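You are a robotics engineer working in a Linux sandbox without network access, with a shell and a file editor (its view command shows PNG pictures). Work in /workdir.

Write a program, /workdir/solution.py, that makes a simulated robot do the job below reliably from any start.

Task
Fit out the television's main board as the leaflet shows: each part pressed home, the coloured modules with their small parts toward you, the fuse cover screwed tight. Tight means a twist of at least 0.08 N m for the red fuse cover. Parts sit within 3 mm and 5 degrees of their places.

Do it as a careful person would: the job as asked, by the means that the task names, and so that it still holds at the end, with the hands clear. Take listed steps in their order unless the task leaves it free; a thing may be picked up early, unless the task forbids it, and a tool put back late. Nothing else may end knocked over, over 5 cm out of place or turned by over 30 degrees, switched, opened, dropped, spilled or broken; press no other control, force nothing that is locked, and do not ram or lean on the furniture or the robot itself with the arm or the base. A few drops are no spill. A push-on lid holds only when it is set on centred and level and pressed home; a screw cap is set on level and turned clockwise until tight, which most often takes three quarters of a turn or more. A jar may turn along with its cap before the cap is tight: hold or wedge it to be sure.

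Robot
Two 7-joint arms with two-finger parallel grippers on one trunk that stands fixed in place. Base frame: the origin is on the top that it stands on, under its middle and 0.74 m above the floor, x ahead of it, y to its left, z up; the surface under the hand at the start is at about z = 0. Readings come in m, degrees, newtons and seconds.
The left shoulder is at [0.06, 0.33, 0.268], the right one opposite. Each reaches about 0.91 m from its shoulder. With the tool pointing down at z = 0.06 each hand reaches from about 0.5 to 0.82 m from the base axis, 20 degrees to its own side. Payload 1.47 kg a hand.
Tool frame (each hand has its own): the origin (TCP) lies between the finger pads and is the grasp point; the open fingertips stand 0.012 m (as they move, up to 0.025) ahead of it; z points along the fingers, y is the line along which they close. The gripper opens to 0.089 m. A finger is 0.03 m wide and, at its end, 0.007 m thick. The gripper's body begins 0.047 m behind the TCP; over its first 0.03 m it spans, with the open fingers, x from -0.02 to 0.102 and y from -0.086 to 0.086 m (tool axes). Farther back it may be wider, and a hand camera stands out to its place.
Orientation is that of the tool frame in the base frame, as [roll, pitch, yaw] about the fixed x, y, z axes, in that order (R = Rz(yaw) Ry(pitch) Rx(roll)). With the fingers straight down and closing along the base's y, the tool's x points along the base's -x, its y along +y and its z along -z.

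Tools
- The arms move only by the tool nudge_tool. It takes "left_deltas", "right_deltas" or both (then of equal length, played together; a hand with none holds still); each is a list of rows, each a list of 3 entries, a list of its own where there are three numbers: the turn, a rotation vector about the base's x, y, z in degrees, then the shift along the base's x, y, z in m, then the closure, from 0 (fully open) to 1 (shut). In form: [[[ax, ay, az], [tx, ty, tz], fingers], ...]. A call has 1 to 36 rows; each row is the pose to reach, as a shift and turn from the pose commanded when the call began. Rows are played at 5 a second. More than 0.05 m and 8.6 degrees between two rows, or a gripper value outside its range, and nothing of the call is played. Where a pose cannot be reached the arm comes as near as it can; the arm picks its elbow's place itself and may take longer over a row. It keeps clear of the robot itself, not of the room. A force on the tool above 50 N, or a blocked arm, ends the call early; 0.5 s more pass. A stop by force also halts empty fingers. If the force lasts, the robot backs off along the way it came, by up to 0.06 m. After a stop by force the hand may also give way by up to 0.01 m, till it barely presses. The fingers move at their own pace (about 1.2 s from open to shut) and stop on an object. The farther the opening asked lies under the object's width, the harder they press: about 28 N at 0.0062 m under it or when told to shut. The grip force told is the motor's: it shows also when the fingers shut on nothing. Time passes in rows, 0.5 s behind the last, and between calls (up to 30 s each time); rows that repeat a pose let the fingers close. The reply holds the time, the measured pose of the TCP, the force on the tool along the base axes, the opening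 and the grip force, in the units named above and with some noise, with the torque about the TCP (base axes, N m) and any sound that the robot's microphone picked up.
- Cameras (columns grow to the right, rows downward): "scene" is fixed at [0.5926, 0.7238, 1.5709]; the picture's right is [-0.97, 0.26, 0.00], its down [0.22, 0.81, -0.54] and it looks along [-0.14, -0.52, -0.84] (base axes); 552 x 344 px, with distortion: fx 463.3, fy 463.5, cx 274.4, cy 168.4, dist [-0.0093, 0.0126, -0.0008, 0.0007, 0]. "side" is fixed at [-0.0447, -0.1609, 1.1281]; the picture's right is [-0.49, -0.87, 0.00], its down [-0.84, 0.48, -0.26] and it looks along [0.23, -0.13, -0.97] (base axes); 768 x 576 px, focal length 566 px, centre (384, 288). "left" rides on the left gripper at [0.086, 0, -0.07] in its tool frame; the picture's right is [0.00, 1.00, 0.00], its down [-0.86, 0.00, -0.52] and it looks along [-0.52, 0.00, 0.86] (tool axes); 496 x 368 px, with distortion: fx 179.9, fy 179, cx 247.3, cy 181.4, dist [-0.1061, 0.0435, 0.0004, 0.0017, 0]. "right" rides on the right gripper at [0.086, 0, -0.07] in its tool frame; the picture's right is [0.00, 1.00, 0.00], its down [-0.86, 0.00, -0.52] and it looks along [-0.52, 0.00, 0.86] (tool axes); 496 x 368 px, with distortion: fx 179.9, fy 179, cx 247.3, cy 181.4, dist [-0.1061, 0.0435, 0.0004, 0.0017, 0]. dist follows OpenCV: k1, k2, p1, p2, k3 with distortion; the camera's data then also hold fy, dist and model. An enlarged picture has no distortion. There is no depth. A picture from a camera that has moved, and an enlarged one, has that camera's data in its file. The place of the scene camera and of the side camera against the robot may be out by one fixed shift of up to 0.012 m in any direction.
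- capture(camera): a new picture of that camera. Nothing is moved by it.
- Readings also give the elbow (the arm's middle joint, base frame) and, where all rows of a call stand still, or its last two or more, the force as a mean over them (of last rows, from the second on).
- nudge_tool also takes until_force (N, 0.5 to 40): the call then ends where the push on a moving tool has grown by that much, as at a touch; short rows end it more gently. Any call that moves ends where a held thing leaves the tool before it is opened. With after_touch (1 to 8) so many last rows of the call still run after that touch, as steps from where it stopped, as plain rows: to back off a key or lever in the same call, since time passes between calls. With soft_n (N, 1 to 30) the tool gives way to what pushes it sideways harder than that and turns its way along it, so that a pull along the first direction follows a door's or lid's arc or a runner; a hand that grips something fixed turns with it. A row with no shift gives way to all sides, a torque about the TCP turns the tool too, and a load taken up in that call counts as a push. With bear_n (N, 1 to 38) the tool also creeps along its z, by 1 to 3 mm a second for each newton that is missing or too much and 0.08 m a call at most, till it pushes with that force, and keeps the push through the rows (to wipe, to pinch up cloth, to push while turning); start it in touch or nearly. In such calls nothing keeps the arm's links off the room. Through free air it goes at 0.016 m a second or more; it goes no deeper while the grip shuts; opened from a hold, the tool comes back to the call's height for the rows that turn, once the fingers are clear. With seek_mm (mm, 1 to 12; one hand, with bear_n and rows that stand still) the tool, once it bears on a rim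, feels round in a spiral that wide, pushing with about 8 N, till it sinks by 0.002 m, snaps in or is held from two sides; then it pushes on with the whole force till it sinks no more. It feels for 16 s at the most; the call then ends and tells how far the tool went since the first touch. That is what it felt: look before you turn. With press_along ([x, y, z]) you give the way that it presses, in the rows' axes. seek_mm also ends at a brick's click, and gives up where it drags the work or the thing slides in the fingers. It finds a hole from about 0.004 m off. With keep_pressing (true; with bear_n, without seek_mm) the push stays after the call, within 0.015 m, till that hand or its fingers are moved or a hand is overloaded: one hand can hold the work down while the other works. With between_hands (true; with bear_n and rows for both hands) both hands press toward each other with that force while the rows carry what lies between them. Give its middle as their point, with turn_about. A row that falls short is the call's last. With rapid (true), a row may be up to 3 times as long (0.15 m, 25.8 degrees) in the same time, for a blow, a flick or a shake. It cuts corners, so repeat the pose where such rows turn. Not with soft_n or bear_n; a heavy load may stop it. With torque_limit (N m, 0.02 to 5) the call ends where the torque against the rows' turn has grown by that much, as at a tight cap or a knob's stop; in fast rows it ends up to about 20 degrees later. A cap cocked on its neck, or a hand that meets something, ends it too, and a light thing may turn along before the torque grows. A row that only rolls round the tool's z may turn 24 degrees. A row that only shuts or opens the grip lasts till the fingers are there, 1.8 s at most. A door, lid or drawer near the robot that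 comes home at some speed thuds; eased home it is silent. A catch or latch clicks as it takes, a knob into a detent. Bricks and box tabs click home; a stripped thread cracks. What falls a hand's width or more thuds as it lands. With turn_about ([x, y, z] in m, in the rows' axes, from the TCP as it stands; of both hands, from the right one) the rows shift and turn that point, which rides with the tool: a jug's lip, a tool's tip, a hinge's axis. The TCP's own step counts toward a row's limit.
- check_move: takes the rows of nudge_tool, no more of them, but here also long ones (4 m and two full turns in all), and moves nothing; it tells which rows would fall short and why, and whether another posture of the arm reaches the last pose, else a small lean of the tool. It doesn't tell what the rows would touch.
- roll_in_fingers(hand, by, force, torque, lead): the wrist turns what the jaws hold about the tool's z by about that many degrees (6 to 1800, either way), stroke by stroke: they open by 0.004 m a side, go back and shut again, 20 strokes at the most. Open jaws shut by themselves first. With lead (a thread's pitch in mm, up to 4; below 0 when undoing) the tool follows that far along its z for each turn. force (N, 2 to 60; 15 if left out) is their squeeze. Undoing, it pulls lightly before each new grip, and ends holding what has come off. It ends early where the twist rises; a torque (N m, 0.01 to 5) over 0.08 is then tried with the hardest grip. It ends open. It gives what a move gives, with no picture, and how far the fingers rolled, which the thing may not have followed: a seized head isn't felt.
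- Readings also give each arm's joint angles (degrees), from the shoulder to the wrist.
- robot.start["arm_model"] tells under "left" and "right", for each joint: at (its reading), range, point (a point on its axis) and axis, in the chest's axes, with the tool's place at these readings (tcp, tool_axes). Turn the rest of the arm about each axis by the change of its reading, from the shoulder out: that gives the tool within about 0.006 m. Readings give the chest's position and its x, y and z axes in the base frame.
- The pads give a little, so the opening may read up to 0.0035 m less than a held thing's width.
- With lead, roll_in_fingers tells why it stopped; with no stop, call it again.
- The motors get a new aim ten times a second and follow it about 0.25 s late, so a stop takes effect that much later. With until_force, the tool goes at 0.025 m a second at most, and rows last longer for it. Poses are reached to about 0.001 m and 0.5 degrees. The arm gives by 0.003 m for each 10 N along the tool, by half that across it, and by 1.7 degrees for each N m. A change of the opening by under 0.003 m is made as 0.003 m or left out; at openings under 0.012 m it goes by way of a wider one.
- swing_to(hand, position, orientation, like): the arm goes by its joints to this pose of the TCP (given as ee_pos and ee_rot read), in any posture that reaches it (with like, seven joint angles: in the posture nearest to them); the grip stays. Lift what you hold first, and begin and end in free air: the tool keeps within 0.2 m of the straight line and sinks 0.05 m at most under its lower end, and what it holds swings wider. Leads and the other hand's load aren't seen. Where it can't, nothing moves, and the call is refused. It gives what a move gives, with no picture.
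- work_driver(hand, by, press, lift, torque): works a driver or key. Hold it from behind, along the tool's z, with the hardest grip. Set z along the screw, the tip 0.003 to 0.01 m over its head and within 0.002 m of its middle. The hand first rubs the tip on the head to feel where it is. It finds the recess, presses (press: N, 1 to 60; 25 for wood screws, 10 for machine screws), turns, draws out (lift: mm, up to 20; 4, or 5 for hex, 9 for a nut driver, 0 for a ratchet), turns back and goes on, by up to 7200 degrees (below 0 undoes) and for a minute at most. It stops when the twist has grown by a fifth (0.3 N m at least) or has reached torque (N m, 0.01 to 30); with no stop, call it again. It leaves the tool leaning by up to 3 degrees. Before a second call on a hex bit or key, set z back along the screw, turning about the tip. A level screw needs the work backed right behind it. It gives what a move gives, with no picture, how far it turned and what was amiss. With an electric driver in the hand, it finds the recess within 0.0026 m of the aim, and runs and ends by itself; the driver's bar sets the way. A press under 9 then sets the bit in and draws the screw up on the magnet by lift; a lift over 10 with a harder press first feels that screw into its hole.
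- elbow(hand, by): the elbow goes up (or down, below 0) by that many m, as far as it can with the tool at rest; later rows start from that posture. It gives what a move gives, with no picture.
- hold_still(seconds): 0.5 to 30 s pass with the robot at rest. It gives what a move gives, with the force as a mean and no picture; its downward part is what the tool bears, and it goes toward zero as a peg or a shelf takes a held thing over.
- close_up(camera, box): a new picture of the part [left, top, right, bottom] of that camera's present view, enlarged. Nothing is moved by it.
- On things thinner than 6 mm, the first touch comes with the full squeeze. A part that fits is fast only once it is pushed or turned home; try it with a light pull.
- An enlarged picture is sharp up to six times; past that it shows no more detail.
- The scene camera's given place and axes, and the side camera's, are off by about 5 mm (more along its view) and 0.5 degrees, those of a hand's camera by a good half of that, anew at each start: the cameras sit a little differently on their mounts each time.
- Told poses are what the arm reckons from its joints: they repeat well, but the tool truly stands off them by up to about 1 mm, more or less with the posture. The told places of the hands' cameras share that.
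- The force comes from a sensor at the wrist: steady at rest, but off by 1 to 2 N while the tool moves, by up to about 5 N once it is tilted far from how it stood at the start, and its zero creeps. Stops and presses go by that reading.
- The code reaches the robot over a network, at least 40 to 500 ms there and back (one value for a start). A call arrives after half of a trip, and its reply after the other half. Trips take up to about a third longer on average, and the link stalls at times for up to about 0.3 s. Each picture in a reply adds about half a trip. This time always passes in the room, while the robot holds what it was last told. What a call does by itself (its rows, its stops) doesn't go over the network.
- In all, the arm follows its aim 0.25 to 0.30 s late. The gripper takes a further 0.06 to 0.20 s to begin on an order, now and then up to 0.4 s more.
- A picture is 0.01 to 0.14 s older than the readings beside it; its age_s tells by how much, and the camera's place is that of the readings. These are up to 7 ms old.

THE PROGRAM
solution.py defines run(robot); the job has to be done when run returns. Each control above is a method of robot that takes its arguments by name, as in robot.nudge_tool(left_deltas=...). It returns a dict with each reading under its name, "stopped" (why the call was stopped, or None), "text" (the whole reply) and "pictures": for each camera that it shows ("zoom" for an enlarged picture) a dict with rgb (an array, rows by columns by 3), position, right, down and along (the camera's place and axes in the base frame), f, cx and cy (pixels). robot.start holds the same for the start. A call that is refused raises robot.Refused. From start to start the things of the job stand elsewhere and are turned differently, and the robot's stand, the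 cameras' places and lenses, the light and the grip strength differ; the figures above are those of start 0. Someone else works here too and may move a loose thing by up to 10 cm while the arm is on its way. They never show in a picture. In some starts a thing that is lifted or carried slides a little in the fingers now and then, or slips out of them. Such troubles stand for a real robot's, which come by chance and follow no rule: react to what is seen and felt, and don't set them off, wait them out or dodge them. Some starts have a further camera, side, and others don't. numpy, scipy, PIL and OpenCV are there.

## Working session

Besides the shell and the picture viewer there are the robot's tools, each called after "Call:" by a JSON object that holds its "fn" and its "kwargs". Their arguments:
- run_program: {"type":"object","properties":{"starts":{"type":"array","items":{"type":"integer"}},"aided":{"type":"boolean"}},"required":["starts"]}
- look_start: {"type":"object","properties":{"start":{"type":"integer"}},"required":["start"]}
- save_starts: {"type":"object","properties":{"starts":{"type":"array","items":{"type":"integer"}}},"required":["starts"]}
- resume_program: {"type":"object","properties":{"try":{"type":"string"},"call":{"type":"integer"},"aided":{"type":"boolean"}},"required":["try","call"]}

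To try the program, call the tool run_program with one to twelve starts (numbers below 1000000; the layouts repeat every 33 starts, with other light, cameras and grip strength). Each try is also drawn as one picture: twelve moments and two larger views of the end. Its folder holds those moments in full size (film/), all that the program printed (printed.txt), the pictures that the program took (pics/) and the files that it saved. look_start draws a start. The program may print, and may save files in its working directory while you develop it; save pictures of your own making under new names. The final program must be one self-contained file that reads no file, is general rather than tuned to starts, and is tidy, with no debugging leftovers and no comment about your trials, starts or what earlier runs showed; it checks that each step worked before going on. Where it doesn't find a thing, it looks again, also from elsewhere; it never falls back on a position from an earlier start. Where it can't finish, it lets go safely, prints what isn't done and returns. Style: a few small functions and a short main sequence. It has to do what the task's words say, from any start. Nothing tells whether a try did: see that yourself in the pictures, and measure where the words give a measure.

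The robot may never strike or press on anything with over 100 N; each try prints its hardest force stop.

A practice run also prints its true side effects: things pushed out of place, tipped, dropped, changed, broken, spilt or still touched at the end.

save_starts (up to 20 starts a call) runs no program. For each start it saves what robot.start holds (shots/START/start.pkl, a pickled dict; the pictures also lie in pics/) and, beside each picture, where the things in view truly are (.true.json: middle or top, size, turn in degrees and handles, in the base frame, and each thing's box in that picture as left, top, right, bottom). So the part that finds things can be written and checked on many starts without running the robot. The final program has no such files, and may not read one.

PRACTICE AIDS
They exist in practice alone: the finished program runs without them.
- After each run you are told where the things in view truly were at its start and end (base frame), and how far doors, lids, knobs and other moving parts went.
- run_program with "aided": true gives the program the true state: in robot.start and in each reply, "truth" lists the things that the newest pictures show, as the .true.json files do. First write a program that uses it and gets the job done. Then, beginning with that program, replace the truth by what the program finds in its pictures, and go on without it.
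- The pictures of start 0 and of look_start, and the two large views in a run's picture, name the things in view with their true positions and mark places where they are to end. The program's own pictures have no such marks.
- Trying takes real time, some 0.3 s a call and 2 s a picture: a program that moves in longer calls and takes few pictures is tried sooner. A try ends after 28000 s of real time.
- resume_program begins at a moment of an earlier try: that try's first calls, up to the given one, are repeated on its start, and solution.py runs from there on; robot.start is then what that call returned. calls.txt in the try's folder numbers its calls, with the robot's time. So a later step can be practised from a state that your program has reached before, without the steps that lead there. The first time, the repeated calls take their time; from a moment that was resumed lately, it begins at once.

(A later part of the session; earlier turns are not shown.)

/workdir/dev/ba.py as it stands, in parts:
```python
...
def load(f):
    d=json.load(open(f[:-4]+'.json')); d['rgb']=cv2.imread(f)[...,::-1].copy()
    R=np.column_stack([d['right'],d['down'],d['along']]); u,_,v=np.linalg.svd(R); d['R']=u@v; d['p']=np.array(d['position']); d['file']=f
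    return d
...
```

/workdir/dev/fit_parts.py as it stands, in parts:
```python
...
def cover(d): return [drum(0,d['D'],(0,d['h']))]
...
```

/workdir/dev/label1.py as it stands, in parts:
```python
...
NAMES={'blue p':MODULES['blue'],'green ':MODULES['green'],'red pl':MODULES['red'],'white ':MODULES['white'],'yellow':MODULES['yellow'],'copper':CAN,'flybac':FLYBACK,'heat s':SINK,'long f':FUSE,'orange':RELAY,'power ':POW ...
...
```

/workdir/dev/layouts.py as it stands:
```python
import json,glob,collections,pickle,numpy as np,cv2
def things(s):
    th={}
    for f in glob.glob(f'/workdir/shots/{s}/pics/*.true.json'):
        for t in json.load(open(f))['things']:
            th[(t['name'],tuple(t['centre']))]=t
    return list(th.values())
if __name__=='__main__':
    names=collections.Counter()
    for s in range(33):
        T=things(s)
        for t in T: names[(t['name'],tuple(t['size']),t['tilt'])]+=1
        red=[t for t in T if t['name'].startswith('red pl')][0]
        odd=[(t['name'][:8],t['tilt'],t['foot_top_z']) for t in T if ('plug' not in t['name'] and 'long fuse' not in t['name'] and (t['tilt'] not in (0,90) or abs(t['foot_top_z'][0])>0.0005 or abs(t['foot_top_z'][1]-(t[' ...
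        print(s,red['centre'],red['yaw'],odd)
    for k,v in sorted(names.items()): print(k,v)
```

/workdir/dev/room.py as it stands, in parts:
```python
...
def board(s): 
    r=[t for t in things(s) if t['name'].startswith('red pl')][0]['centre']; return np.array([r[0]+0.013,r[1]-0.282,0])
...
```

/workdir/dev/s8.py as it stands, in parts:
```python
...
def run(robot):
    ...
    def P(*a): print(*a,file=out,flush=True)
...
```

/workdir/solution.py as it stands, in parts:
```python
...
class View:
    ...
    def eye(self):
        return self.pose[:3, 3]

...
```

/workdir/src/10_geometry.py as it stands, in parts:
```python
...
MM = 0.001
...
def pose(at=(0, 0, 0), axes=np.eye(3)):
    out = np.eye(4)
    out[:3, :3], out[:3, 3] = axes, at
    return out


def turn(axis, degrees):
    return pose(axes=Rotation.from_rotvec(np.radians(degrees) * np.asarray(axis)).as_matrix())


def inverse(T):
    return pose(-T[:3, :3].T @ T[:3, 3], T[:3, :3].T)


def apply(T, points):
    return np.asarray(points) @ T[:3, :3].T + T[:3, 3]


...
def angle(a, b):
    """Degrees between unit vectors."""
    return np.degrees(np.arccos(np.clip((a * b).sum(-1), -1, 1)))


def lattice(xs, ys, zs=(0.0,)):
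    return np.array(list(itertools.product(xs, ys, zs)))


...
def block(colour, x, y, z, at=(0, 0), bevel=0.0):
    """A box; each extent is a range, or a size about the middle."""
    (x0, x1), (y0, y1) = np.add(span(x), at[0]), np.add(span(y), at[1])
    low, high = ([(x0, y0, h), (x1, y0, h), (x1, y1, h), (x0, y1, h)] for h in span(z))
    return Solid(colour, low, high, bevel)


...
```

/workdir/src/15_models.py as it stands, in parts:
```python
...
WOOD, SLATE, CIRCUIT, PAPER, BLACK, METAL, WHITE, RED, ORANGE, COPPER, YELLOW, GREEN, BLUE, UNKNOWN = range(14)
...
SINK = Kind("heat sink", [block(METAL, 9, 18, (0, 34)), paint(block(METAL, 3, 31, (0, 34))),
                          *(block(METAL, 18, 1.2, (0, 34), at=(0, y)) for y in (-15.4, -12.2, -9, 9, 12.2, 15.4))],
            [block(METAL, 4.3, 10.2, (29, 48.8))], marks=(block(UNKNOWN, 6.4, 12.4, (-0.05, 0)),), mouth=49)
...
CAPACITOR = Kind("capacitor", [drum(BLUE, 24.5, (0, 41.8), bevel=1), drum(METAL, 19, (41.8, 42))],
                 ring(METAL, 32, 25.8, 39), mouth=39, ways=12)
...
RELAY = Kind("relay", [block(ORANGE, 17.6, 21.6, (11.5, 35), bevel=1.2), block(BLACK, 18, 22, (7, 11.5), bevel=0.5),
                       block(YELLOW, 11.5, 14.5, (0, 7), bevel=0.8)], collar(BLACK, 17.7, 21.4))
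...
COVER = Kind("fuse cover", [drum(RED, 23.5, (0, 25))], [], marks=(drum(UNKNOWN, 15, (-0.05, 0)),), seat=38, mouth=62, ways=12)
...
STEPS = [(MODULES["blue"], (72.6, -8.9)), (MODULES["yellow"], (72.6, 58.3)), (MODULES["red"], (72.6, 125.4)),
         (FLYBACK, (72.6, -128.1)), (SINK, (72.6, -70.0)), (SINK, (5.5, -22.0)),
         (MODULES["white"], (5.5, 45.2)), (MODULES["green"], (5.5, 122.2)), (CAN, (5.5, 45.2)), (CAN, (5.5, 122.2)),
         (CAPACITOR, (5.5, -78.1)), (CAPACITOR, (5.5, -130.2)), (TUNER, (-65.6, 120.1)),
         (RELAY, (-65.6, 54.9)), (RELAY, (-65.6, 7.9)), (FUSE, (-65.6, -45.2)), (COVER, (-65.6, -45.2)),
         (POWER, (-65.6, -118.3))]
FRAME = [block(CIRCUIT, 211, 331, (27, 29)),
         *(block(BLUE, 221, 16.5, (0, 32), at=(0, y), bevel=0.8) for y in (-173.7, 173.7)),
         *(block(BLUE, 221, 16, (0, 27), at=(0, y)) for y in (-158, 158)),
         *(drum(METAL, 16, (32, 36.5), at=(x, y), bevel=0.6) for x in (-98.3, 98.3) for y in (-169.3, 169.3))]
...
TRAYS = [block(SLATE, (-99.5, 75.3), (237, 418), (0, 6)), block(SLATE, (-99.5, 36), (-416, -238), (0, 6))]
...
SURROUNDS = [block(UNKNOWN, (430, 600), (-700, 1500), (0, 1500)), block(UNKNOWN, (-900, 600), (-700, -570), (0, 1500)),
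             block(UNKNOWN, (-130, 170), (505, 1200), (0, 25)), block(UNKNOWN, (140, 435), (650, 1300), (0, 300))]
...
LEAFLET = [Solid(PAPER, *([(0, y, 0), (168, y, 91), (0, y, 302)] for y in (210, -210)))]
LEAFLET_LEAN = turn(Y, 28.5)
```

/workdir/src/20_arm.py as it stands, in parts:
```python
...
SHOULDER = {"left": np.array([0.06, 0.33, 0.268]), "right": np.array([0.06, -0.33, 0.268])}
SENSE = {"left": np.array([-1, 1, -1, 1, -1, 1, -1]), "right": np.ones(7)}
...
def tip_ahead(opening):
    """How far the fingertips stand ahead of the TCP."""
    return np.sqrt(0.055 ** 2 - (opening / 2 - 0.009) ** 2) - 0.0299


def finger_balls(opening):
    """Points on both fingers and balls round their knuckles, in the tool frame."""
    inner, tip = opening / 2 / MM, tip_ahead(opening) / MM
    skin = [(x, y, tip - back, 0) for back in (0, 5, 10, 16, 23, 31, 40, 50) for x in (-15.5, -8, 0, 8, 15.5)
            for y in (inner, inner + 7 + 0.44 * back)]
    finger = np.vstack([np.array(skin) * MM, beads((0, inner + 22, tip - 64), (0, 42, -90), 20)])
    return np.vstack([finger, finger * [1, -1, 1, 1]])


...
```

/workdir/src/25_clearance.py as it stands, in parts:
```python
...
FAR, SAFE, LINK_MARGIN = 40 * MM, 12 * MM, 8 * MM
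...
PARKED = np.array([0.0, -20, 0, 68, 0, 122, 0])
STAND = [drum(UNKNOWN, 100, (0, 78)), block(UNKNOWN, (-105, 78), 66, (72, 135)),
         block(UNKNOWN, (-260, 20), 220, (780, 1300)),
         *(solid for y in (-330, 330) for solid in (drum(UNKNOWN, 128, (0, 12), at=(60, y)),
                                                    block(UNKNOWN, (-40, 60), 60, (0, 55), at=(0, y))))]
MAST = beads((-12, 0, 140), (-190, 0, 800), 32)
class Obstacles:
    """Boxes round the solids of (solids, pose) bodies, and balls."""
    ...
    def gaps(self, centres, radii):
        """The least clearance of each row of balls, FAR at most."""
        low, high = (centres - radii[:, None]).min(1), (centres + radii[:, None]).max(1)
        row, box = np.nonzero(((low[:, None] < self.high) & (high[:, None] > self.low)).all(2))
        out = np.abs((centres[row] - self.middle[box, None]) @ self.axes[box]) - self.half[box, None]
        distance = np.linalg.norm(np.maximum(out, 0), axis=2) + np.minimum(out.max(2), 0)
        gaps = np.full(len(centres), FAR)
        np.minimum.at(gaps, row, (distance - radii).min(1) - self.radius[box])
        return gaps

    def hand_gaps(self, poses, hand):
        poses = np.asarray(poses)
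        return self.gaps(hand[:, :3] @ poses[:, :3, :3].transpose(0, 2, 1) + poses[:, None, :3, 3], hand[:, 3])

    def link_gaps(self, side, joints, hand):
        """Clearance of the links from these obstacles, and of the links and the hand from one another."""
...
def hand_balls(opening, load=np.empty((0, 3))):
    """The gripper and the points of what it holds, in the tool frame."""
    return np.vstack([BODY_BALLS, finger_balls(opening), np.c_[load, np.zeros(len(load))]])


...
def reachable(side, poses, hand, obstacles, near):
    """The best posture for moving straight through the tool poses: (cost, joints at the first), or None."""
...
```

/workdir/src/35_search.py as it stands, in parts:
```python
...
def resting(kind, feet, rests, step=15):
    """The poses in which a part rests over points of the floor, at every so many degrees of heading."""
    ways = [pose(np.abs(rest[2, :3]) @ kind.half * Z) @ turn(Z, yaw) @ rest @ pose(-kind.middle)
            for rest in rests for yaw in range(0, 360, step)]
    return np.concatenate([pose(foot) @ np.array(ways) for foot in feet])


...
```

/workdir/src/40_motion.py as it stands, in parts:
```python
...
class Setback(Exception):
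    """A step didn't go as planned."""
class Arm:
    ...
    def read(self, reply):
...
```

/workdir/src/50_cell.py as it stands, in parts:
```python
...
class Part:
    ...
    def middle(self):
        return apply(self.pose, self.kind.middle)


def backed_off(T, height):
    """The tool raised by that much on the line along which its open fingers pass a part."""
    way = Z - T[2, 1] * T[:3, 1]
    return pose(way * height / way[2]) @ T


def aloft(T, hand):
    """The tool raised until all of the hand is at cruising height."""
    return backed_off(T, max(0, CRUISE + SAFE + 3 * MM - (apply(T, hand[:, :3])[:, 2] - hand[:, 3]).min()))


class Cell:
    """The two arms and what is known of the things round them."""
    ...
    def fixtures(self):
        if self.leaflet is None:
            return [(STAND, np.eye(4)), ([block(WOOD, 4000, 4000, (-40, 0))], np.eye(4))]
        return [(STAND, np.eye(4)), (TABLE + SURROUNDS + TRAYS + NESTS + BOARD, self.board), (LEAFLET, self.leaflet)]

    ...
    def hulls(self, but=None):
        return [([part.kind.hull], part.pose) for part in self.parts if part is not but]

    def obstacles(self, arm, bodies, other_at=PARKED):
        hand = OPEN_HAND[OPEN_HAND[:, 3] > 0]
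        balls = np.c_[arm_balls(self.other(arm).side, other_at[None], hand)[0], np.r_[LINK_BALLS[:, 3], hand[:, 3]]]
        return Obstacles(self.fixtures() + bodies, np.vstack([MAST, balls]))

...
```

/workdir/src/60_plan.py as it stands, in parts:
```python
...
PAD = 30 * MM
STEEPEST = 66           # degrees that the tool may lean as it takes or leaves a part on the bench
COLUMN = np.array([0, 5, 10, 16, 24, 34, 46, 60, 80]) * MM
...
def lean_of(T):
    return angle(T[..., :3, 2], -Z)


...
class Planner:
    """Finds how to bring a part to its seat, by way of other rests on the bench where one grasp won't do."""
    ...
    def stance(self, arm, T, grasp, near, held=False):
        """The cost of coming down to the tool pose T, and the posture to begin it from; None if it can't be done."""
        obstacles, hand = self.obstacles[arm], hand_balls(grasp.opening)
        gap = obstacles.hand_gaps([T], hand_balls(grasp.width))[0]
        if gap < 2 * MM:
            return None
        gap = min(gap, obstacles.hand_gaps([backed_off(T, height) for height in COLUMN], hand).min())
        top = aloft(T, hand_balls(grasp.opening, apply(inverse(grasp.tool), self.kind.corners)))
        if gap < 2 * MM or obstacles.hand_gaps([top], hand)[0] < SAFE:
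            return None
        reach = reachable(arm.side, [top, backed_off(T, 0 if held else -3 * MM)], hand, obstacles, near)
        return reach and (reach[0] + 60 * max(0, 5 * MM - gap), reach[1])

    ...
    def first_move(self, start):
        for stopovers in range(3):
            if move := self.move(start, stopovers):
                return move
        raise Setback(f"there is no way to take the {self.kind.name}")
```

```bash
cd /workdir && cat > dev/cover.py <<'E'
from core import *
from layouts import things
from label1 import NAMES
F=pickle.load(open('dev/found13.pkl','rb'))
class Fake:
    start={f'{s}_{k}':v for s in SHOULDER for k,v in dict(ee_pos=[0,0,1],ee_rot=[0,0,0],contact_force=[0,0,0],opening=.089).items()}
    start.update({f'{s}_joint angles':PARKED*SENSE[s] for s in SHOULDER})
def world(s,flip):
    T=things(s); red=[t for t in T if t['name'].startswith('red pl')][0]['centre']; B=pose([red[0]+.013,red[1]-.282,0])
    cell=Cell(Fake); cell.board=B
    for t in T:
        k=NAMES[t['name'][:6]]; R=turn(Z,t['yaw']-90+(180 if 'plug' in t['name'] else 180*flip))@turn(Y,t['tilt'] if t['tilt']<40 else 90)
        c=np.array(t['centre']); 
        if t['tilt']>40: c[2]=max(c[2],k.half[0])
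        cell.parts.append(Part(k,pose(c)@R@pose(-k.middle)))
    if s in F:
        cell.leaflet=F[s][0]@LEAFLET_LEAN; cell.parts+=[Part(COVER,P) for n,P in F[s][1] if n=='fuse cover']
    else:
        for u in np.arange(.15,.24,.01):
            cell.leaflet=B@pose([u,0,0])@LEAFLET_LEAN
            if not any(abs(p.middle[1]-B[1,3])<.2 and p.middle[0]-B[0,3]>u-.035 for p in cell.parts): break
    return cell
def test(a):
    s,flip=a; cell=world(s,flip); line=''; t0=time.time(); worst=0
    for kind,at in STEPS:
        seat=cell.board@pose(np.r_[at,kind.seat]*MM); part=next((p for p in cell.parts if p.kind is kind and not p.home),None)
        if part is None: part=Part(kind,seat,True); cell.parts.append(part); line+=' -'; continue
        t=time.time()
        try:
            m=Planner(cell,part,seat).first_move(part.pose)
            line+=' %s%d%s'%(m.arm.side[0],m.stopovers,'(%d/%d)'%(lean_of(part.pose@m.grasp.tool),lean_of(m.goal@m.grasp.tool)) if V else '')
            if m.stopovers>(abs(part.pose[2,2])<.7): line+='!'+kind.name[:4]
        except Setback as e: line+=' FAIL:'+kind.name[:5]+str((apply(inverse(cell.board),part.middle)*1e3).round())
        worst=max(worst,time.time()-t)
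        part.pose,part.home=seat,True
    print(s,flip,'%.1f %.1f'%(time.time()-t0,worst),line,flush=True)
V='v' in sys.argv
if __name__=='__main__':
    from multiprocessing import Pool
    S=[int(a) for a in sys.argv[1:] if a.isdigit()] or range(33)
    Pool(2).map(test,[(s,f) for s in S for f in ((0,1) if 'b' in sys.argv else (0,))],1)
E
export OMP_NUM_THREADS=1 OPENBLAS_NUM_THREADS=1; timeout 550 python3 dev/cover.py v 0 2 3 6
```

```text
0 0 22.2 3.7  r0(0/0) r0(0/0) r0(0/0) r1(30/60) l2(0/0)!heat - l0(0/0) r0(0/0) l0(0/0) l0(0/0) r2(0/0)!capa r2(0/0)!capa l1(29/60) r1(44/45) r2(0/0)!rela r0(0/0) FAIL:fuse [ 303. -252.   11.] r1(29/60)
2 0 24.9 5.4  l0(0/0) l0(0/0) l0(0/0) l1(29/60) r2(14/14)!heat - l0(0/0) l0(0/0) l0(0/0) l0(15/15) r1(29/60) r1(29/60) r2(0/0)!tune l1(29/60) FAIL:relay[ 306. -269.    9.] r0(0/0) FAIL:fuse [-125.  -89.   17.] r2(0/0)!powe
6 0 19.8 4.3  l0(0/0) l0(0/0) l0(0/0) l2(0/0)!flyb r2(30/30)!heat - l0(0/0) l0(0/0) l0(0/0) l0(0/0) r1(29/60) l1(29/60) l1(29/60) r1(29/60) r1(29/60) r0(0/0) FAIL:fuse [  69. -318.   14.] r2(0/0)!powe
3 0 34.6 13.1  r0(0/0) r0(0/0) r0(0/0) r1(29/60) r2(14/14)!heat r2(14/14)!heat r0(0/0) l0(0/0) l0(0/0) r0(0/0) r2(0/0)!capa r1(29/60) r2(0/0)!tune r1(29/60) r1(44/45) - FAIL:fuse [-189. -142.   13.] r1(44/45)
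```

```bash
cd /workdir && cat > dev/t10.py <<'E'
from cover import *
import collections
cell=world(0,0)
for p in cell.parts: print(p.kind.name,(apply(inverse(cell.board),p.middle)*1e3).round(),p.pose[:3,2].round(2))
for p in cell.parts:
    if p.kind in (SINK,CAPACITOR,RELAY,COVER):
        at=[a for k,a in STEPS if k is p.kind][0]; seat=cell.board@pose(np.r_[at,p.kind.seat]*MM); P=Planner(cell,p,seat); cnt=collections.Counter(); t=time.time()
        poses=p.pose@P.tools; fit=np.flatnonzero((lean_of(poses)<66)&(abs(poses[:,2,1])<.6)&(lean_of(P.tools)<(66 if p.kind is not COVER else 1)))
        for k in fit:
            g=P.grasps[k]; O=P.obstacles[cell.arms[1]]; T=poses[k]
            g1=O.hand_gaps([T],hand_balls(g.width))[0]; g2=O.hand_gaps([backed_off(T,h) for h in COLUMN],hand_balls(g.opening)).min()
            cnt[(round(lean_of(T)),int(np.sign(round(T[2,0],2))),'g1' if g1<.002 else 'g2' if g2<.002 else 'ok' if P.stance(cell.arms[1],T,g,PARKED) else 'reach')]+=1
        print(p.kind.name,len(P.spots),sorted(cnt.items()),time.time()-t)
E
export OMP_NUM_THREADS=1 OPENBLAS_NUM_THREADS=1; python3 dev/t10.py
```

```text
fuse [ -73. -385.   22.] [0. 0. 1.]
shield can [-273.  194.   27.] [0. 0. 1.]
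shield can [156. 178.  27.] [0. 0. 1.]
red module [-13. 282.  32.] [0. 0. 1.]
yellow module [-73. 368.  32.] [0. 0. 1.]
blue module [ 47. 368.  32.] [0. 0. 1.]
green module [ 47. 282.  32.] [0. 0. 1.]
white module [-13. 368.  32.] [0. 0. 1.]
tuner [130. 409.   9.] [1.   0.07 0.  ]
relay [-216. -143.    9.] [ 0.96 -0.29  0.  ]
relay [ 246. -253.    9.] [0.03 1.   0.  ]
flyback transformer [ 218. -365.   16.] [-0.94 -0.34  0.  ]
power transformer [-194. -380.   18.] [-0.33 -0.95  0.  ]
capacitor [  15. -221.   12.] [-0.99 -0.16  0.  ]
capacitor [ 154. -181.   12.] [0.72 0.69 0.  ]
heat sink [146.  46.   9.] [ 0.77 -0.64  0.  ]
fuse cover [ 303. -252.   11.] [ 0.02  0.04 -1.  ]
relay 659 [((30, -1, 'g1'), 24), ((30, 1, 'g1'), 14), ((30, 1, 'ok'), 2), ((30, 1, 'reach'), 8), ((45, -1, 'g1'), 24), ((45, 1, 'g1'), 18), ((45, 1, 'ok'), 6), ((60, -1, 'g1'), 24), ((60, 1, 'g1'), 24)] 0.5448269844055176
relay 655 [((30, -1, 'g1'), 24), ((30, 1, 'g1'), 24), ((45, -1, 'g1'), 24), ((45, 1, 'g1'), 24), ((60, -1, 'g1'), 24), ((60, 1, 'g1'), 24)] 0.25008153915405273
capacitor 644 [((30, -1, 'g1'), 18), ((30, -1, 'reach'), 6), ((30, 1, 'g1'), 18), ((30, 1, 'reach'), 6), ((41, -1, 'g1'), 48), ((41, 1, 'g1'), 48), ((45, -1, 'g1'), 20), ((45, -1, 'reach'), 2), ((45, 1, 'g1'), 20), ((45, 1, 'reach'), 2), ((52, -1, 'g1'), 44), ((52, 1, 'g1'), 44), ((60, -1, 'g1'), 24), ((60, 1, 'g1'), 20), ((60, 1, 'g2'), 1), ((60, 1, 'reach'), 3), ((64, -1, 'g1'), 48), ((64, 1, 'g1'), 48)] 1.4819207191467285
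capacitor 655 [((30, -1, 'g1'), 24), ((30, 1, 'g1'), 12), ((30, 1, 'ok'), 12), ((41, -1, 'g1'), 48), ((41, 1, 'g1'), 46), ((41, 1, 'g2'), 2), ((45, -1, 'g1'), 22), ((45, 1, 'g1'), 18), ((45, 1, 'reach'), 4), ((52, -1, 'g1'), 44), ((52, 1, 'g1'), 44), ((60, -1, 'g1'), 24), ((60, 1, 'g1'), 24), ((64, -1, 'g1'), 48), ((64, 1, 'g1'), 48)] 1.1924591064453125
heat sink 613 [((30, -1, 'g1'), 24), ((30, 1, 'g1'), 12), ((30, 1, 'ok'), 12), ((45, -1, 'g1'), 24), ((45, 1, 'g1'), 18), ((45, 1, 'reach'), 6), ((60, -1, 'g1'), 24), ((60, 1, 'g1'), 24)] 0.3198404312133789
fuse cover 651 [] 0.0009224414825439453
```

```bash
cd /workdir && sed -i 's/^STEEPEST = 66 /STEEPEST = 76 /' src/60_plan.py && python3 - <<'E'
def sub(f,a,b):
    s=open(f).read(); assert a in s,(f,a); open(f,'w').write(s.replace(a,b,1))
sub('src/20_arm.py','def finger_balls(','@cache\ndef finger_balls(')
sub('dev/cover.py',"[Part(COVER,P) for n,P in F[s][1] if n=='fuse cover']","[Part(COVER,pose(apply(P,COVER.middle)*[1,1,0])) for n,P in F[s][1] if n=='fuse cover']")
sub('src/60_plan.py','''        gap = min(gap, obstacles.hand_gaps([backed_off(T, height) for height in COLUMN], hand).min())
''','''        gap = min(gap, obstacles.hand_gaps(T + COLUMN[:, None, None] * (backed_off(T, 1) - T), hand).min())
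''')
E
export OMP_NUM_THREADS=1 OPENBLAS_NUM_THREADS=1; timeout 570 python3 dev/cover.py | sed 's/ [lr]0//g'
```

```text
1 0 26.2 9.2  r1 r1 - r1 l2!capa l2!tune l2!rela r1 - r2!powe
0 0 32.1 6.7  r1 l2!heat - r2!capa FAIL:capac[ 154. -181.   12.] FAIL:tuner[130. 409.   9.] r1 r2!rela r1!fuse r1
2 0 33.8 8.1  l1 r2!heat - l2!capa FAIL:capac[  62. -305.   13.] r2!tune l1 FAIL:relay[ 306. -269.    9.] r2!powe
3 0 42.9 8.7  r1 r2!heat r2!heat FAIL:capac[  98. -450.   12.] FAIL:capac[   4. -460.   13.] FAIL:tuner[-254.  418.    9.] r1 r1 - r1!fuse r1
4 0 30.5 10.3  r1 l2!heat r2!heat r2!capa l1 r2!tune r2!rela r2!rela - - l1
5 0 35.3 9.2  r1 r2!heat - r2!capa l1 r2!tune r1 r2!rela - r2!powe
6 0 26.7 9.7  l2!flyb r2!heat - FAIL:capac[ 219. -318.   12.] l1 l1 r1 r1 r2!powe
7 0 25.2 6.7  r2!flyb r1 - r1 r1 r1 r2!rela r1 - r2!powe
9 0 58.5 22.3  r2!flyb l2!heat - FAIL:capac[ 243. -399.   12.] FAIL:capac[ 117. -222.   12.] l1 r1 r1 r1
10 0 55.5 16.5  r1 r2!heat - l2!capa FAIL:capac[ 215. -314.   12.] l1 r2!rela r1 - r2!powe
11 0 32.3 11.3  l1 r1 - FAIL:capac[ 224. -296.   12.] r1 r1 l2!rela l1 - l2!powe
8 0 201.2 177.3  r1 r2!heat r1 r2!capa r2!capa l2!tune r1 l2!rela - r2!fuse r1
12 0 39.8 9.6  l2!flyb r1 r2!heat r1 r2!capa FAIL:tuner[235. 350.   9.] r2!rela FAIL:relay[-110. -202.    9.] - - l1
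13 0 27.1 8.9  r1 r2!heat - r2!capa r1 l1 r2!rela r1 - r2!powe
14 0 36.8 13.1  l1 l2!heat - r2!capa r2!capa l1 r2!rela l1 - r2!powe
15 0 34.4 13.7  r2!flyb r1 - r2!capa r2!capa l1 r1 l2!powe
17 0 22.0 5.3  l1 l1 - l1 r2!capa r2!tune l2!rela l1 - l2!powe
18 0 17.1 4.0  r2!flyb l2!heat - l1 l1 l1 r2!rela r1 r1
16 0 63.9 18.7  r2!flyb l1 - l2!capa FAIL:capac[ 276. -314.   12.] r2!tune r2!rela l2!rela - l1
20 0 33.2 10.7  r1 r1 - FAIL:capac[ -10. -466.   12.] r1 r2!tune l1 r2!rela - r2!powe
19 0 37.0 13.2  l1 l2!heat - l2!capa r2!capa l1 r2!rela r1 - l1
21 0 20.3 7.7  r2!flyb r1 r1 r1 FAIL:capac[ 156. -221.   12.] l2!tune r1 l1 - r1
22 0 23.3 4.9  r2!flyb l1 - l2!capa r1 l2!tune r1 r1 - r2!powe
23 0 32.9 14.5  r2!flyb r2!heat - r2!capa r1 l2!tune r1 l2!rela - r1
24 0 43.0 13.3  r2!flyb r1 - FAIL:capac[ 188. -344.   12.] l2!capa l1 r1 l1 l1
26 0 34.1 13.2  r2!flyb r1 r1 l1 FAIL:capac[-153. -456.   12.] l1 r2!rela FAIL:relay[-117.  -73.    9.] - - l2!powe
25 0 51.5 14.3  r1 r2!heat - FAIL:capac[ 153. -369.   12.] FAIL:capac[-165. -221.   12.] l1 l1 r2!rela l2!powe
```

```bash
cd /workdir && cat > src/60_plan.py <<'E'
# ---------------------------------------------------------------- planning how to move a part

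PAD = 30 * MM
STEEPEST = 76           # degrees that the tool may lean as it takes or leaves a part on the bench
STOPOVER_RESTS = UPRIGHT + LYING[:2]
COLUMN = np.array([0, 6, 12, 20, 30, 42, 56, 75]) * MM
BARE_BENCH = Obstacles([([block(WOOD, 4000, 4000, (-40, 0))], np.eye(4))], [])


def lean_of(T):
    return angle(T[..., :3, 2], -Z)


def contact_patch(corners):
    """A part's width along y, and a grid over what flat fingers touch on both of those sides."""
    sides = [corners[sign * corners[:, 1] > (sign * corners[:, 1]).max() - 0.6 * MM] for sign in (1, -1)]
    low, high = np.max([side.min(0) for side in sides], 0), np.min([side.max(0) for side in sides], 0)
    xs, zs = (np.linspace(low[k], high[k], 2 + int((high[k] - low[k]) / (2 * MM))) for k in (0, 2))
    return round(low[1] - high[1], 4), lattice(xs, [(low[1] + high[1]) / 2], zs)


def grips(kind):
    """The ways to take a part: the tool's pose in its frame, the width held, a cost and a number for the direction."""
    frames = [*(kind.spins[:6] if kind.round else (np.eye(4), turn(Z, 90))), turn(X, 90)]
    for direction, (frame, lean, flip) in enumerate(itertools.product(frames, range(0, 360, 15), (0, 180))):
        width, patch = contact_patch(kind.corners @ frame[:3, :3])
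        axes = (frame @ turn(Y, lean) @ turn(Z, flip))[:3, :3]
        points = apply(frame, patch) @ axes
        for aside, depth in itertools.product(np.array([0, 6, -6]) * MM, np.array([9, 12, 15, 19, 24]) * MM):
            x, tip = points[:, 0].mean() + aside, points[:, 2].min() + depth
            held = points[(np.abs(points[:, 0] - x) < PAD / 2) & (points[:, 2] < tip)]
            firm = np.sqrt(held.var(0).sum()) if len(held) else 0
            if firm > 2 * MM and depth < np.ptp(points[:, 2]) + 9 * MM:
                cost = 3 * MM / firm + 12 * np.linalg.norm(held.mean(0) - kind.middle @ axes) + 20 * abs(aside)
                yield pose(axes @ [x, points[0, 1], tip - tip_ahead(width)], axes), width, cost, direction


def squeeze(obstacles, poses, widths):
    """How tight it is to come down to each tool pose and shut there (inf if too tight), and the opening to come with."""
    costs, openings = np.full(len(poses), np.inf), np.zeros(len(poses))
    for width in np.unique(widths):
        some = np.flatnonzero((widths == width) & (lean_of(poses) < STEEPEST) & (np.abs(poses[:, 2, 1]) < 0.6))
        gaps = obstacles.hand_gaps(poses[some], hand_balls(width))
        for play, extra in ((3.5 * MM, 0.4), (7 * MM, 0)):
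            for height in COLUMN:
                some, gaps = some[gaps > 2 * MM], gaps[gaps > 2 * MM]
                gaps = np.minimum(gaps, obstacles.hand_gaps(backed_off(poses[some], height), hand_balls(width + 2 * play)))
            cost = np.where(gaps > 2 * MM, extra + 80 * np.maximum(0, 5 * MM - gaps), np.inf)
            better = cost < costs[some]
            costs[some[better]], openings[some[better]] = cost[better], width + 2 * play
    return costs, openings


@dataclass
class Grasp:
    tool: np.ndarray    # the tool's pose in the part's frame
    width: float


@dataclass
class Stance:
    cost: float
    joints: np.ndarray  # the posture at cruising height
    opening: float
    pose: np.ndarray    # of the part


@dataclass
class Move:
    cost: float
    arm: Arm
    grasp: Grasp
    take: Stance
    put: Stance
    stopovers: int      # how often the part has still to be taken anew


@cache
def grip_table(kind):
    """The grips' columns, and how tight each is with the part in each of the rests on a bare bench."""
    tools, widths, costs, directions = map(np.array, zip(*grips(kind)))
    rests = [T @ tools for T in resting(kind, [0 * Z], STOPOVER_RESTS, 360)]
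    tight = [np.where(np.abs(T[:, 2, 1]) < 0.3, squeeze(BARE_BENCH, T, widths)[0] + (lean_of(T) / 110) ** 2, np.inf)
             for T in rests]
    return tools, widths, costs, directions, np.array(tight)


class Planner:
    """Finds how to bring a part to its seat, by way of other rests on the bench where one grasp won't do."""

    def __init__(self, cell, part, seat, whim=0.0):
        self.cell, self.kind, self.whim = cell, part.kind, whim
        self.seats = seat @ part.kind.spins
        self.obstacles = {arm: cell.obstacles(arm, cell.hulls(but=part)) for arm in cell.arms}
        self.things = Obstacles(cell.fixtures() + cell.hulls(but=part), MAST)
        self.tools, self.widths, costs, self.directions, tight = grip_table(part.kind)
        upright, seated = np.flatnonzero(lean_of(self.tools) < (1 if part.kind is COVER else 16)), costs + np.inf
        seated[upright] = (lean_of(self.tools[upright]) / 22) ** 2 + np.min(
            [squeeze(self.things, seat @ self.tools[upright], self.widths[upright])[0] for seat in self.seats[:2]], 0)
        self.costs = costs + [seated, tight[0], tight.min(0)] + whim * RNG.random(len(costs))
        self.stops = np.concatenate([resting(part.kind, [spot], STOPOVER_RESTS, 30) for spot in self.spots(part)])
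        self.onward = cache(lambda stop, stopovers: self.move(self.stops[stop], stopovers, enough=1))

    def spots(self, part):
        """A few places on the bench with room all round, near the part's way."""
        cell = self.cell
        places = apply(cell.board, lattice(np.arange(-330, 380, 20), np.arange(-520, 480, 20)) * MM) * [1, 1, 0]
        things = Obstacles([(STAND, np.eye(4)), (SURROUNDS + TRAYS + FRAME, cell.board), (LEAFLET, cell.leaflet),
                            *cell.hulls(but=part)], MAST)
        room = things.gaps(places[:, None] + 5 * MM * Z, np.array([part.kind.radius + 15 * MM]))
        costs = (12 * (FAR - room) + 10 * (room < 0) + self.whim * RNG.random(len(room))
                 + 0.6 * sum(np.linalg.norm(places - end, axis=1) for end in (part.middle, self.seats[0, :3, 3])))
        for _ in range(14):
            spot = places[costs.argmin()]
            costs[np.linalg.norm(places - spot, axis=1) < 70 * MM] = np.inf
            yield spot

    def stance(self, arm, T, grasp, tight, opening, near):
        """How the arm comes down to the part's pose T from the posture near; None if it can't."""
        hand = hand_balls(opening, apply(inverse(grasp.tool), self.kind.corners[::3]))
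        top = aloft(T @ grasp.tool, hand)
        if self.obstacles[arm].hand_gaps([top], hand)[0] > SAFE:
            reach = reachable(arm.side, [top, T @ grasp.tool], hand_balls(opening), self.obstacles[arm], near)
            return reach and Stance(tight + reach[0], reach[1], opening, T)

    def delivery(self, arm, grasp, near, stopovers):
        """The best stance to end a carry with, or None."""
        goals = self.stops if stopovers else self.seats
        tools = goals @ grasp.tool
        fit = np.flatnonzero((np.abs(tools[:, 2, 1]) < 0.3) & ((goals[:, 2, 2] > 0.9) | (stopovers > 1)))
        tight, openings = squeeze(self.things, tools[fit], np.full(len(fit), grasp.width))
        tight += 0.6 * fit / len(goals) * (stopovers > 0)
        stances = []
        for k in np.argsort(tight)[:min(60, np.isfinite(tight).sum())]:
            stance = self.stance(arm, goals[fit[k]], grasp, tight[k], openings[k], near)
            if stance and stopovers > 1 and not self.onward(fit[k], stopovers - 1):
                continue
            stances += [(stance, fit[k])] if stance else []
            if len(stances) >= (12, 10, 2)[stopovers]:
                break
        stances.sort(key=lambda option: option[0].cost)
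        return next((stance for stance, stop in stances if not stopovers or self.onward(stop, stopovers - 1)), None)

    def move(self, start, stopovers, enough=3):
        """The best move from the pose start after which the part has to be taken anew so many times, or None."""
        fit = np.flatnonzero(np.isfinite(self.costs[stopovers]))
        poses = start @ self.tools[fit]
        tight, openings = squeeze(self.things, poses, self.widths[fit])
        costs = self.costs[stopovers, fit] + (lean_of(poses) / 70) ** 2 + 2 * poses[:, 2, 1] ** 2
        order = np.argsort(costs + tight)[:np.isfinite(tight).sum()]
        order = order[np.sort(np.unique(self.directions[fit[order]], return_index=True)[1])]
        takes = []
        for k, arm in itertools.product(order, self.cell.arms):
            if len(takes) >= 8:
                break
            grasp = Grasp(self.tools[fit[k]], self.widths[fit[k]])
            if take := self.stance(arm, start, grasp, costs[k] + tight[k], openings[k], arm.joints):
                takes.append((take, arm, grasp))
        moves = (Move(take.cost + put.cost, arm, grasp, take, put, stopovers)
                 for take, arm, grasp in sorted(takes, key=lambda option: option[0].cost)
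                 if (put := self.delivery(arm, grasp, take.joints, stopovers)))
        return min(itertools.islice(moves, enough), key=lambda move: move.cost, default=None)

    def first_move(self, start):
        for stopovers, enough in enumerate((4, 2, 1)):
            if move := self.move(start, stopovers, enough):
                return move
        raise Setback(f"there is no way to take the {self.kind.name}")
E
python3 - <<'E'
def sub(f,a,b):
    s=open(f).read(); assert a in s,(f,a); open(f,'w').write(s.replace(a,b,1))
sub('src/50_cell.py','''    way = Z - T[2, 1] * T[:3, 1]
    return pose(way * height / way[2]) @ T
''','''    way, raised = Z - T[..., 2:3, 1] * T[..., :3, 1], T.copy()
    raised[..., :3, 3] += way * height / way[..., 2:]
    return raised
''')
sub('src/25_clearance.py','''        poses = np.asarray(poses)
        return self.gaps(hand[:, :3] @ poses[:, :3, :3].transpose(0, 2, 1) + poses[:, None, :3, 3], hand[:, 3])
''','''        poses = np.asarray(poses)
        return np.minimum(*(self.gaps(balls[:, :3] @ poses[:, :3, :3].transpose(0, 2, 1) + poses[:, None, :3, 3], balls[:, 3])
                            for balls in (hand[hand[:, 3] > 0], hand[hand[:, 3] == 0])))
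''')
sub('src/25_clearance.py','''        out = np.abs((centres[row] - self.middle[box, None]) @ self.axes[box]) - self.half[box, None]
        distance = np.linalg.norm(np.maximum(out, 0), axis=2) + np.minimum(out.max(2), 0)
''','''        local = self.axes[box].transpose(0, 2, 1) @ (centres[row].transpose(0, 2, 1) - self.middle[box, :, None])
        out = np.abs(local) - self.half[box, :, None]
        distance = np.sqrt((np.maximum(out, 0) ** 2).sum(1)) + np.minimum(out.max(1), 0)
''')
sub('src/25_clearance.py','''        low, high = (centres - radii[:, None]).min(1), (centres + radii[:, None]).max(1)
''','''        centres = np.ascontiguousarray(centres.transpose(0, 2, 1))
        low, high = (centres - radii).min(2), (centres + radii).max(2)
''')
sub('src/25_clearance.py','(centres[row].transpose(0, 2, 1) - self','(centres[row] - self')
sub('dev/cover.py','m.goal@','m.put.pose@')
E
export OMP_NUM_THREADS=1 OPENBLAS_NUM_THREADS=1; timeout 570 python3 dev/cover.py v 0 2 3 6 8 9| sed 's/ [lr]0(0.0)//g'
```

```text
0 0 28.5 5.5  r1(30/60) r2(14/14)!heat - r2(0/0)!capa r2(14/14)!capa l1(29/60) r1(44/45) r2(0/0)!rela r1(15/15)!fuse r1(14/75)
2 0 31.1 4.9  l1(29/60) r2(14/14)!heat - l0(15/15) r1(29/60) r1(29/60) r2(14/14)!tune l1(29/60) r2(15/15)!rela r2(30/30)!powe
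3 0 21.9 4.1  r1(14/75) r2(14/14)!heat r2(15/15)!heat r2(0/0)!capa r1(29/60) r2(14/14)!tune r1(29/60) r1(44/45) - r1(15/15)!fuse r1(44/45)
6 0 20.8 3.9  l2(0/0)!flyb r2(30/30)!heat - r1(29/60) r1(44/45) l1(29/60) r1(29/60) r1(44/45) l2(0/0)!powe
8 0 21.7 4.3  r1(44/45) r2(30/30)!heat r1(29/60) r2(0/0)!capa r1(44/45) l1(14/75) r1(29/60) l2(0/0)!rela - r1(29/29)!fuse r1(29/60)
9 0 23.0 4.0  l0(15/15) r2(0/0)!flyb r2(14/14)!heat - r1(29/60) l2(0/0)!capa l1(29/60) l1(29/60) l1(29/60) r1(29/60)
```

```bash
cd /workdir && export OMP_NUM_THREADS=1 OPENBLAS_NUM_THREADS=1; python3 - <<'E' 2>&1 | cut -c1-150 | head -34
import sys; sys.path.insert(0,'dev')
from cover import *
import cProfile,pstats
cProfile.run('test((2,0))','/tmp/p'); pstats.Stats('/tmp/p').sort_stats('cumtime').print_stats(22)
E
```

```text
2 0 34.0 5.6  l0 l0 l0 l1 r2!heat - l0 l0 l0 l0 r1 r1 r2!tune l1 r2!rela r0 l0 r2!powe
Mon Dec 28 04:29:05 2026    /tmp/p

         8067051 function calls (8066787 primitive calls) in 34.009 seconds

   Ordered by: cumulative time
   List reduced from 311 to 22 due to restriction <22>

   ncalls  tottime  percall  cumtime  percall filename:lineno(function)
        1    0.002    0.002   34.010   34.010 {built-in method builtins.exec}
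        1    0.000    0.000   34.008   34.008 <string>:1(<module>)
        1    0.001    0.001   34.008   34.008 /workdir/dev/cover.py:23(test)
       17    0.007    0.000   18.592    1.094 /workdir/src/60_plan.py:91(__init__)
      198    0.192    0.001   18.001    0.091 /workdir/src/60_plan.py:38(squeeze)
     7225    0.209    0.000   17.511    0.002 /workdir/src/25_clearance.py:36(hand_gaps)
    21675    1.945    0.000   17.297    0.001 /workdir/src/25_clearance.py:38(<genexpr>)
    16433   11.100    0.001   16.260    0.001 /workdir/src/25_clearance.py:24(gaps)
       17    0.001    0.000   15.409    0.906 /workdir/src/60_plan.py:164(first_move)
    60/29    0.017    0.000   15.408    0.531 /workdir/src/60_plan.py:144(move)
   141/43    0.001    0.000   12.632    0.294 {built-in method builtins.min}
   127/75    0.001    0.000   12.632    0.168 /workdir/src/60_plan.py:159(<genexpr>)
    67/46    0.021    0.000   12.631    0.275 /workdir/src/60_plan.py:126(delivery)
     1360    0.034    0.000   10.405    0.008 /workdir/src/60_plan.py:118(stance)
     1263    0.181    0.000    9.747    0.008 /workdir/src/25_clearance.py:102(reachable)
       14    0.067    0.005    8.157    0.583 /workdir/src/60_plan.py:78(grip_table)
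    31/26    0.001    0.000    7.662    0.295 /workdir/src/60_plan.py:102(<lambda>)
   451093    5.834    0.000    5.834    0.000 {method 'reduce' of 'numpy.ufunc' objects}
    36906    1.180    0.000    4.847    0.000 /workdir/src/60_plan.py:22(grips)
     1966    0.660    0.000    4.440    0.002 /workdir/src/25_clearance.py:41(link_gaps)
     2526    1.381    0.001    3.830    0.002 /workdir/src/20_arm.py:80(postures)
    37997    0.978    0.000    3.806    0.000 /workdir/src/20_arm.py:53(spin)
```

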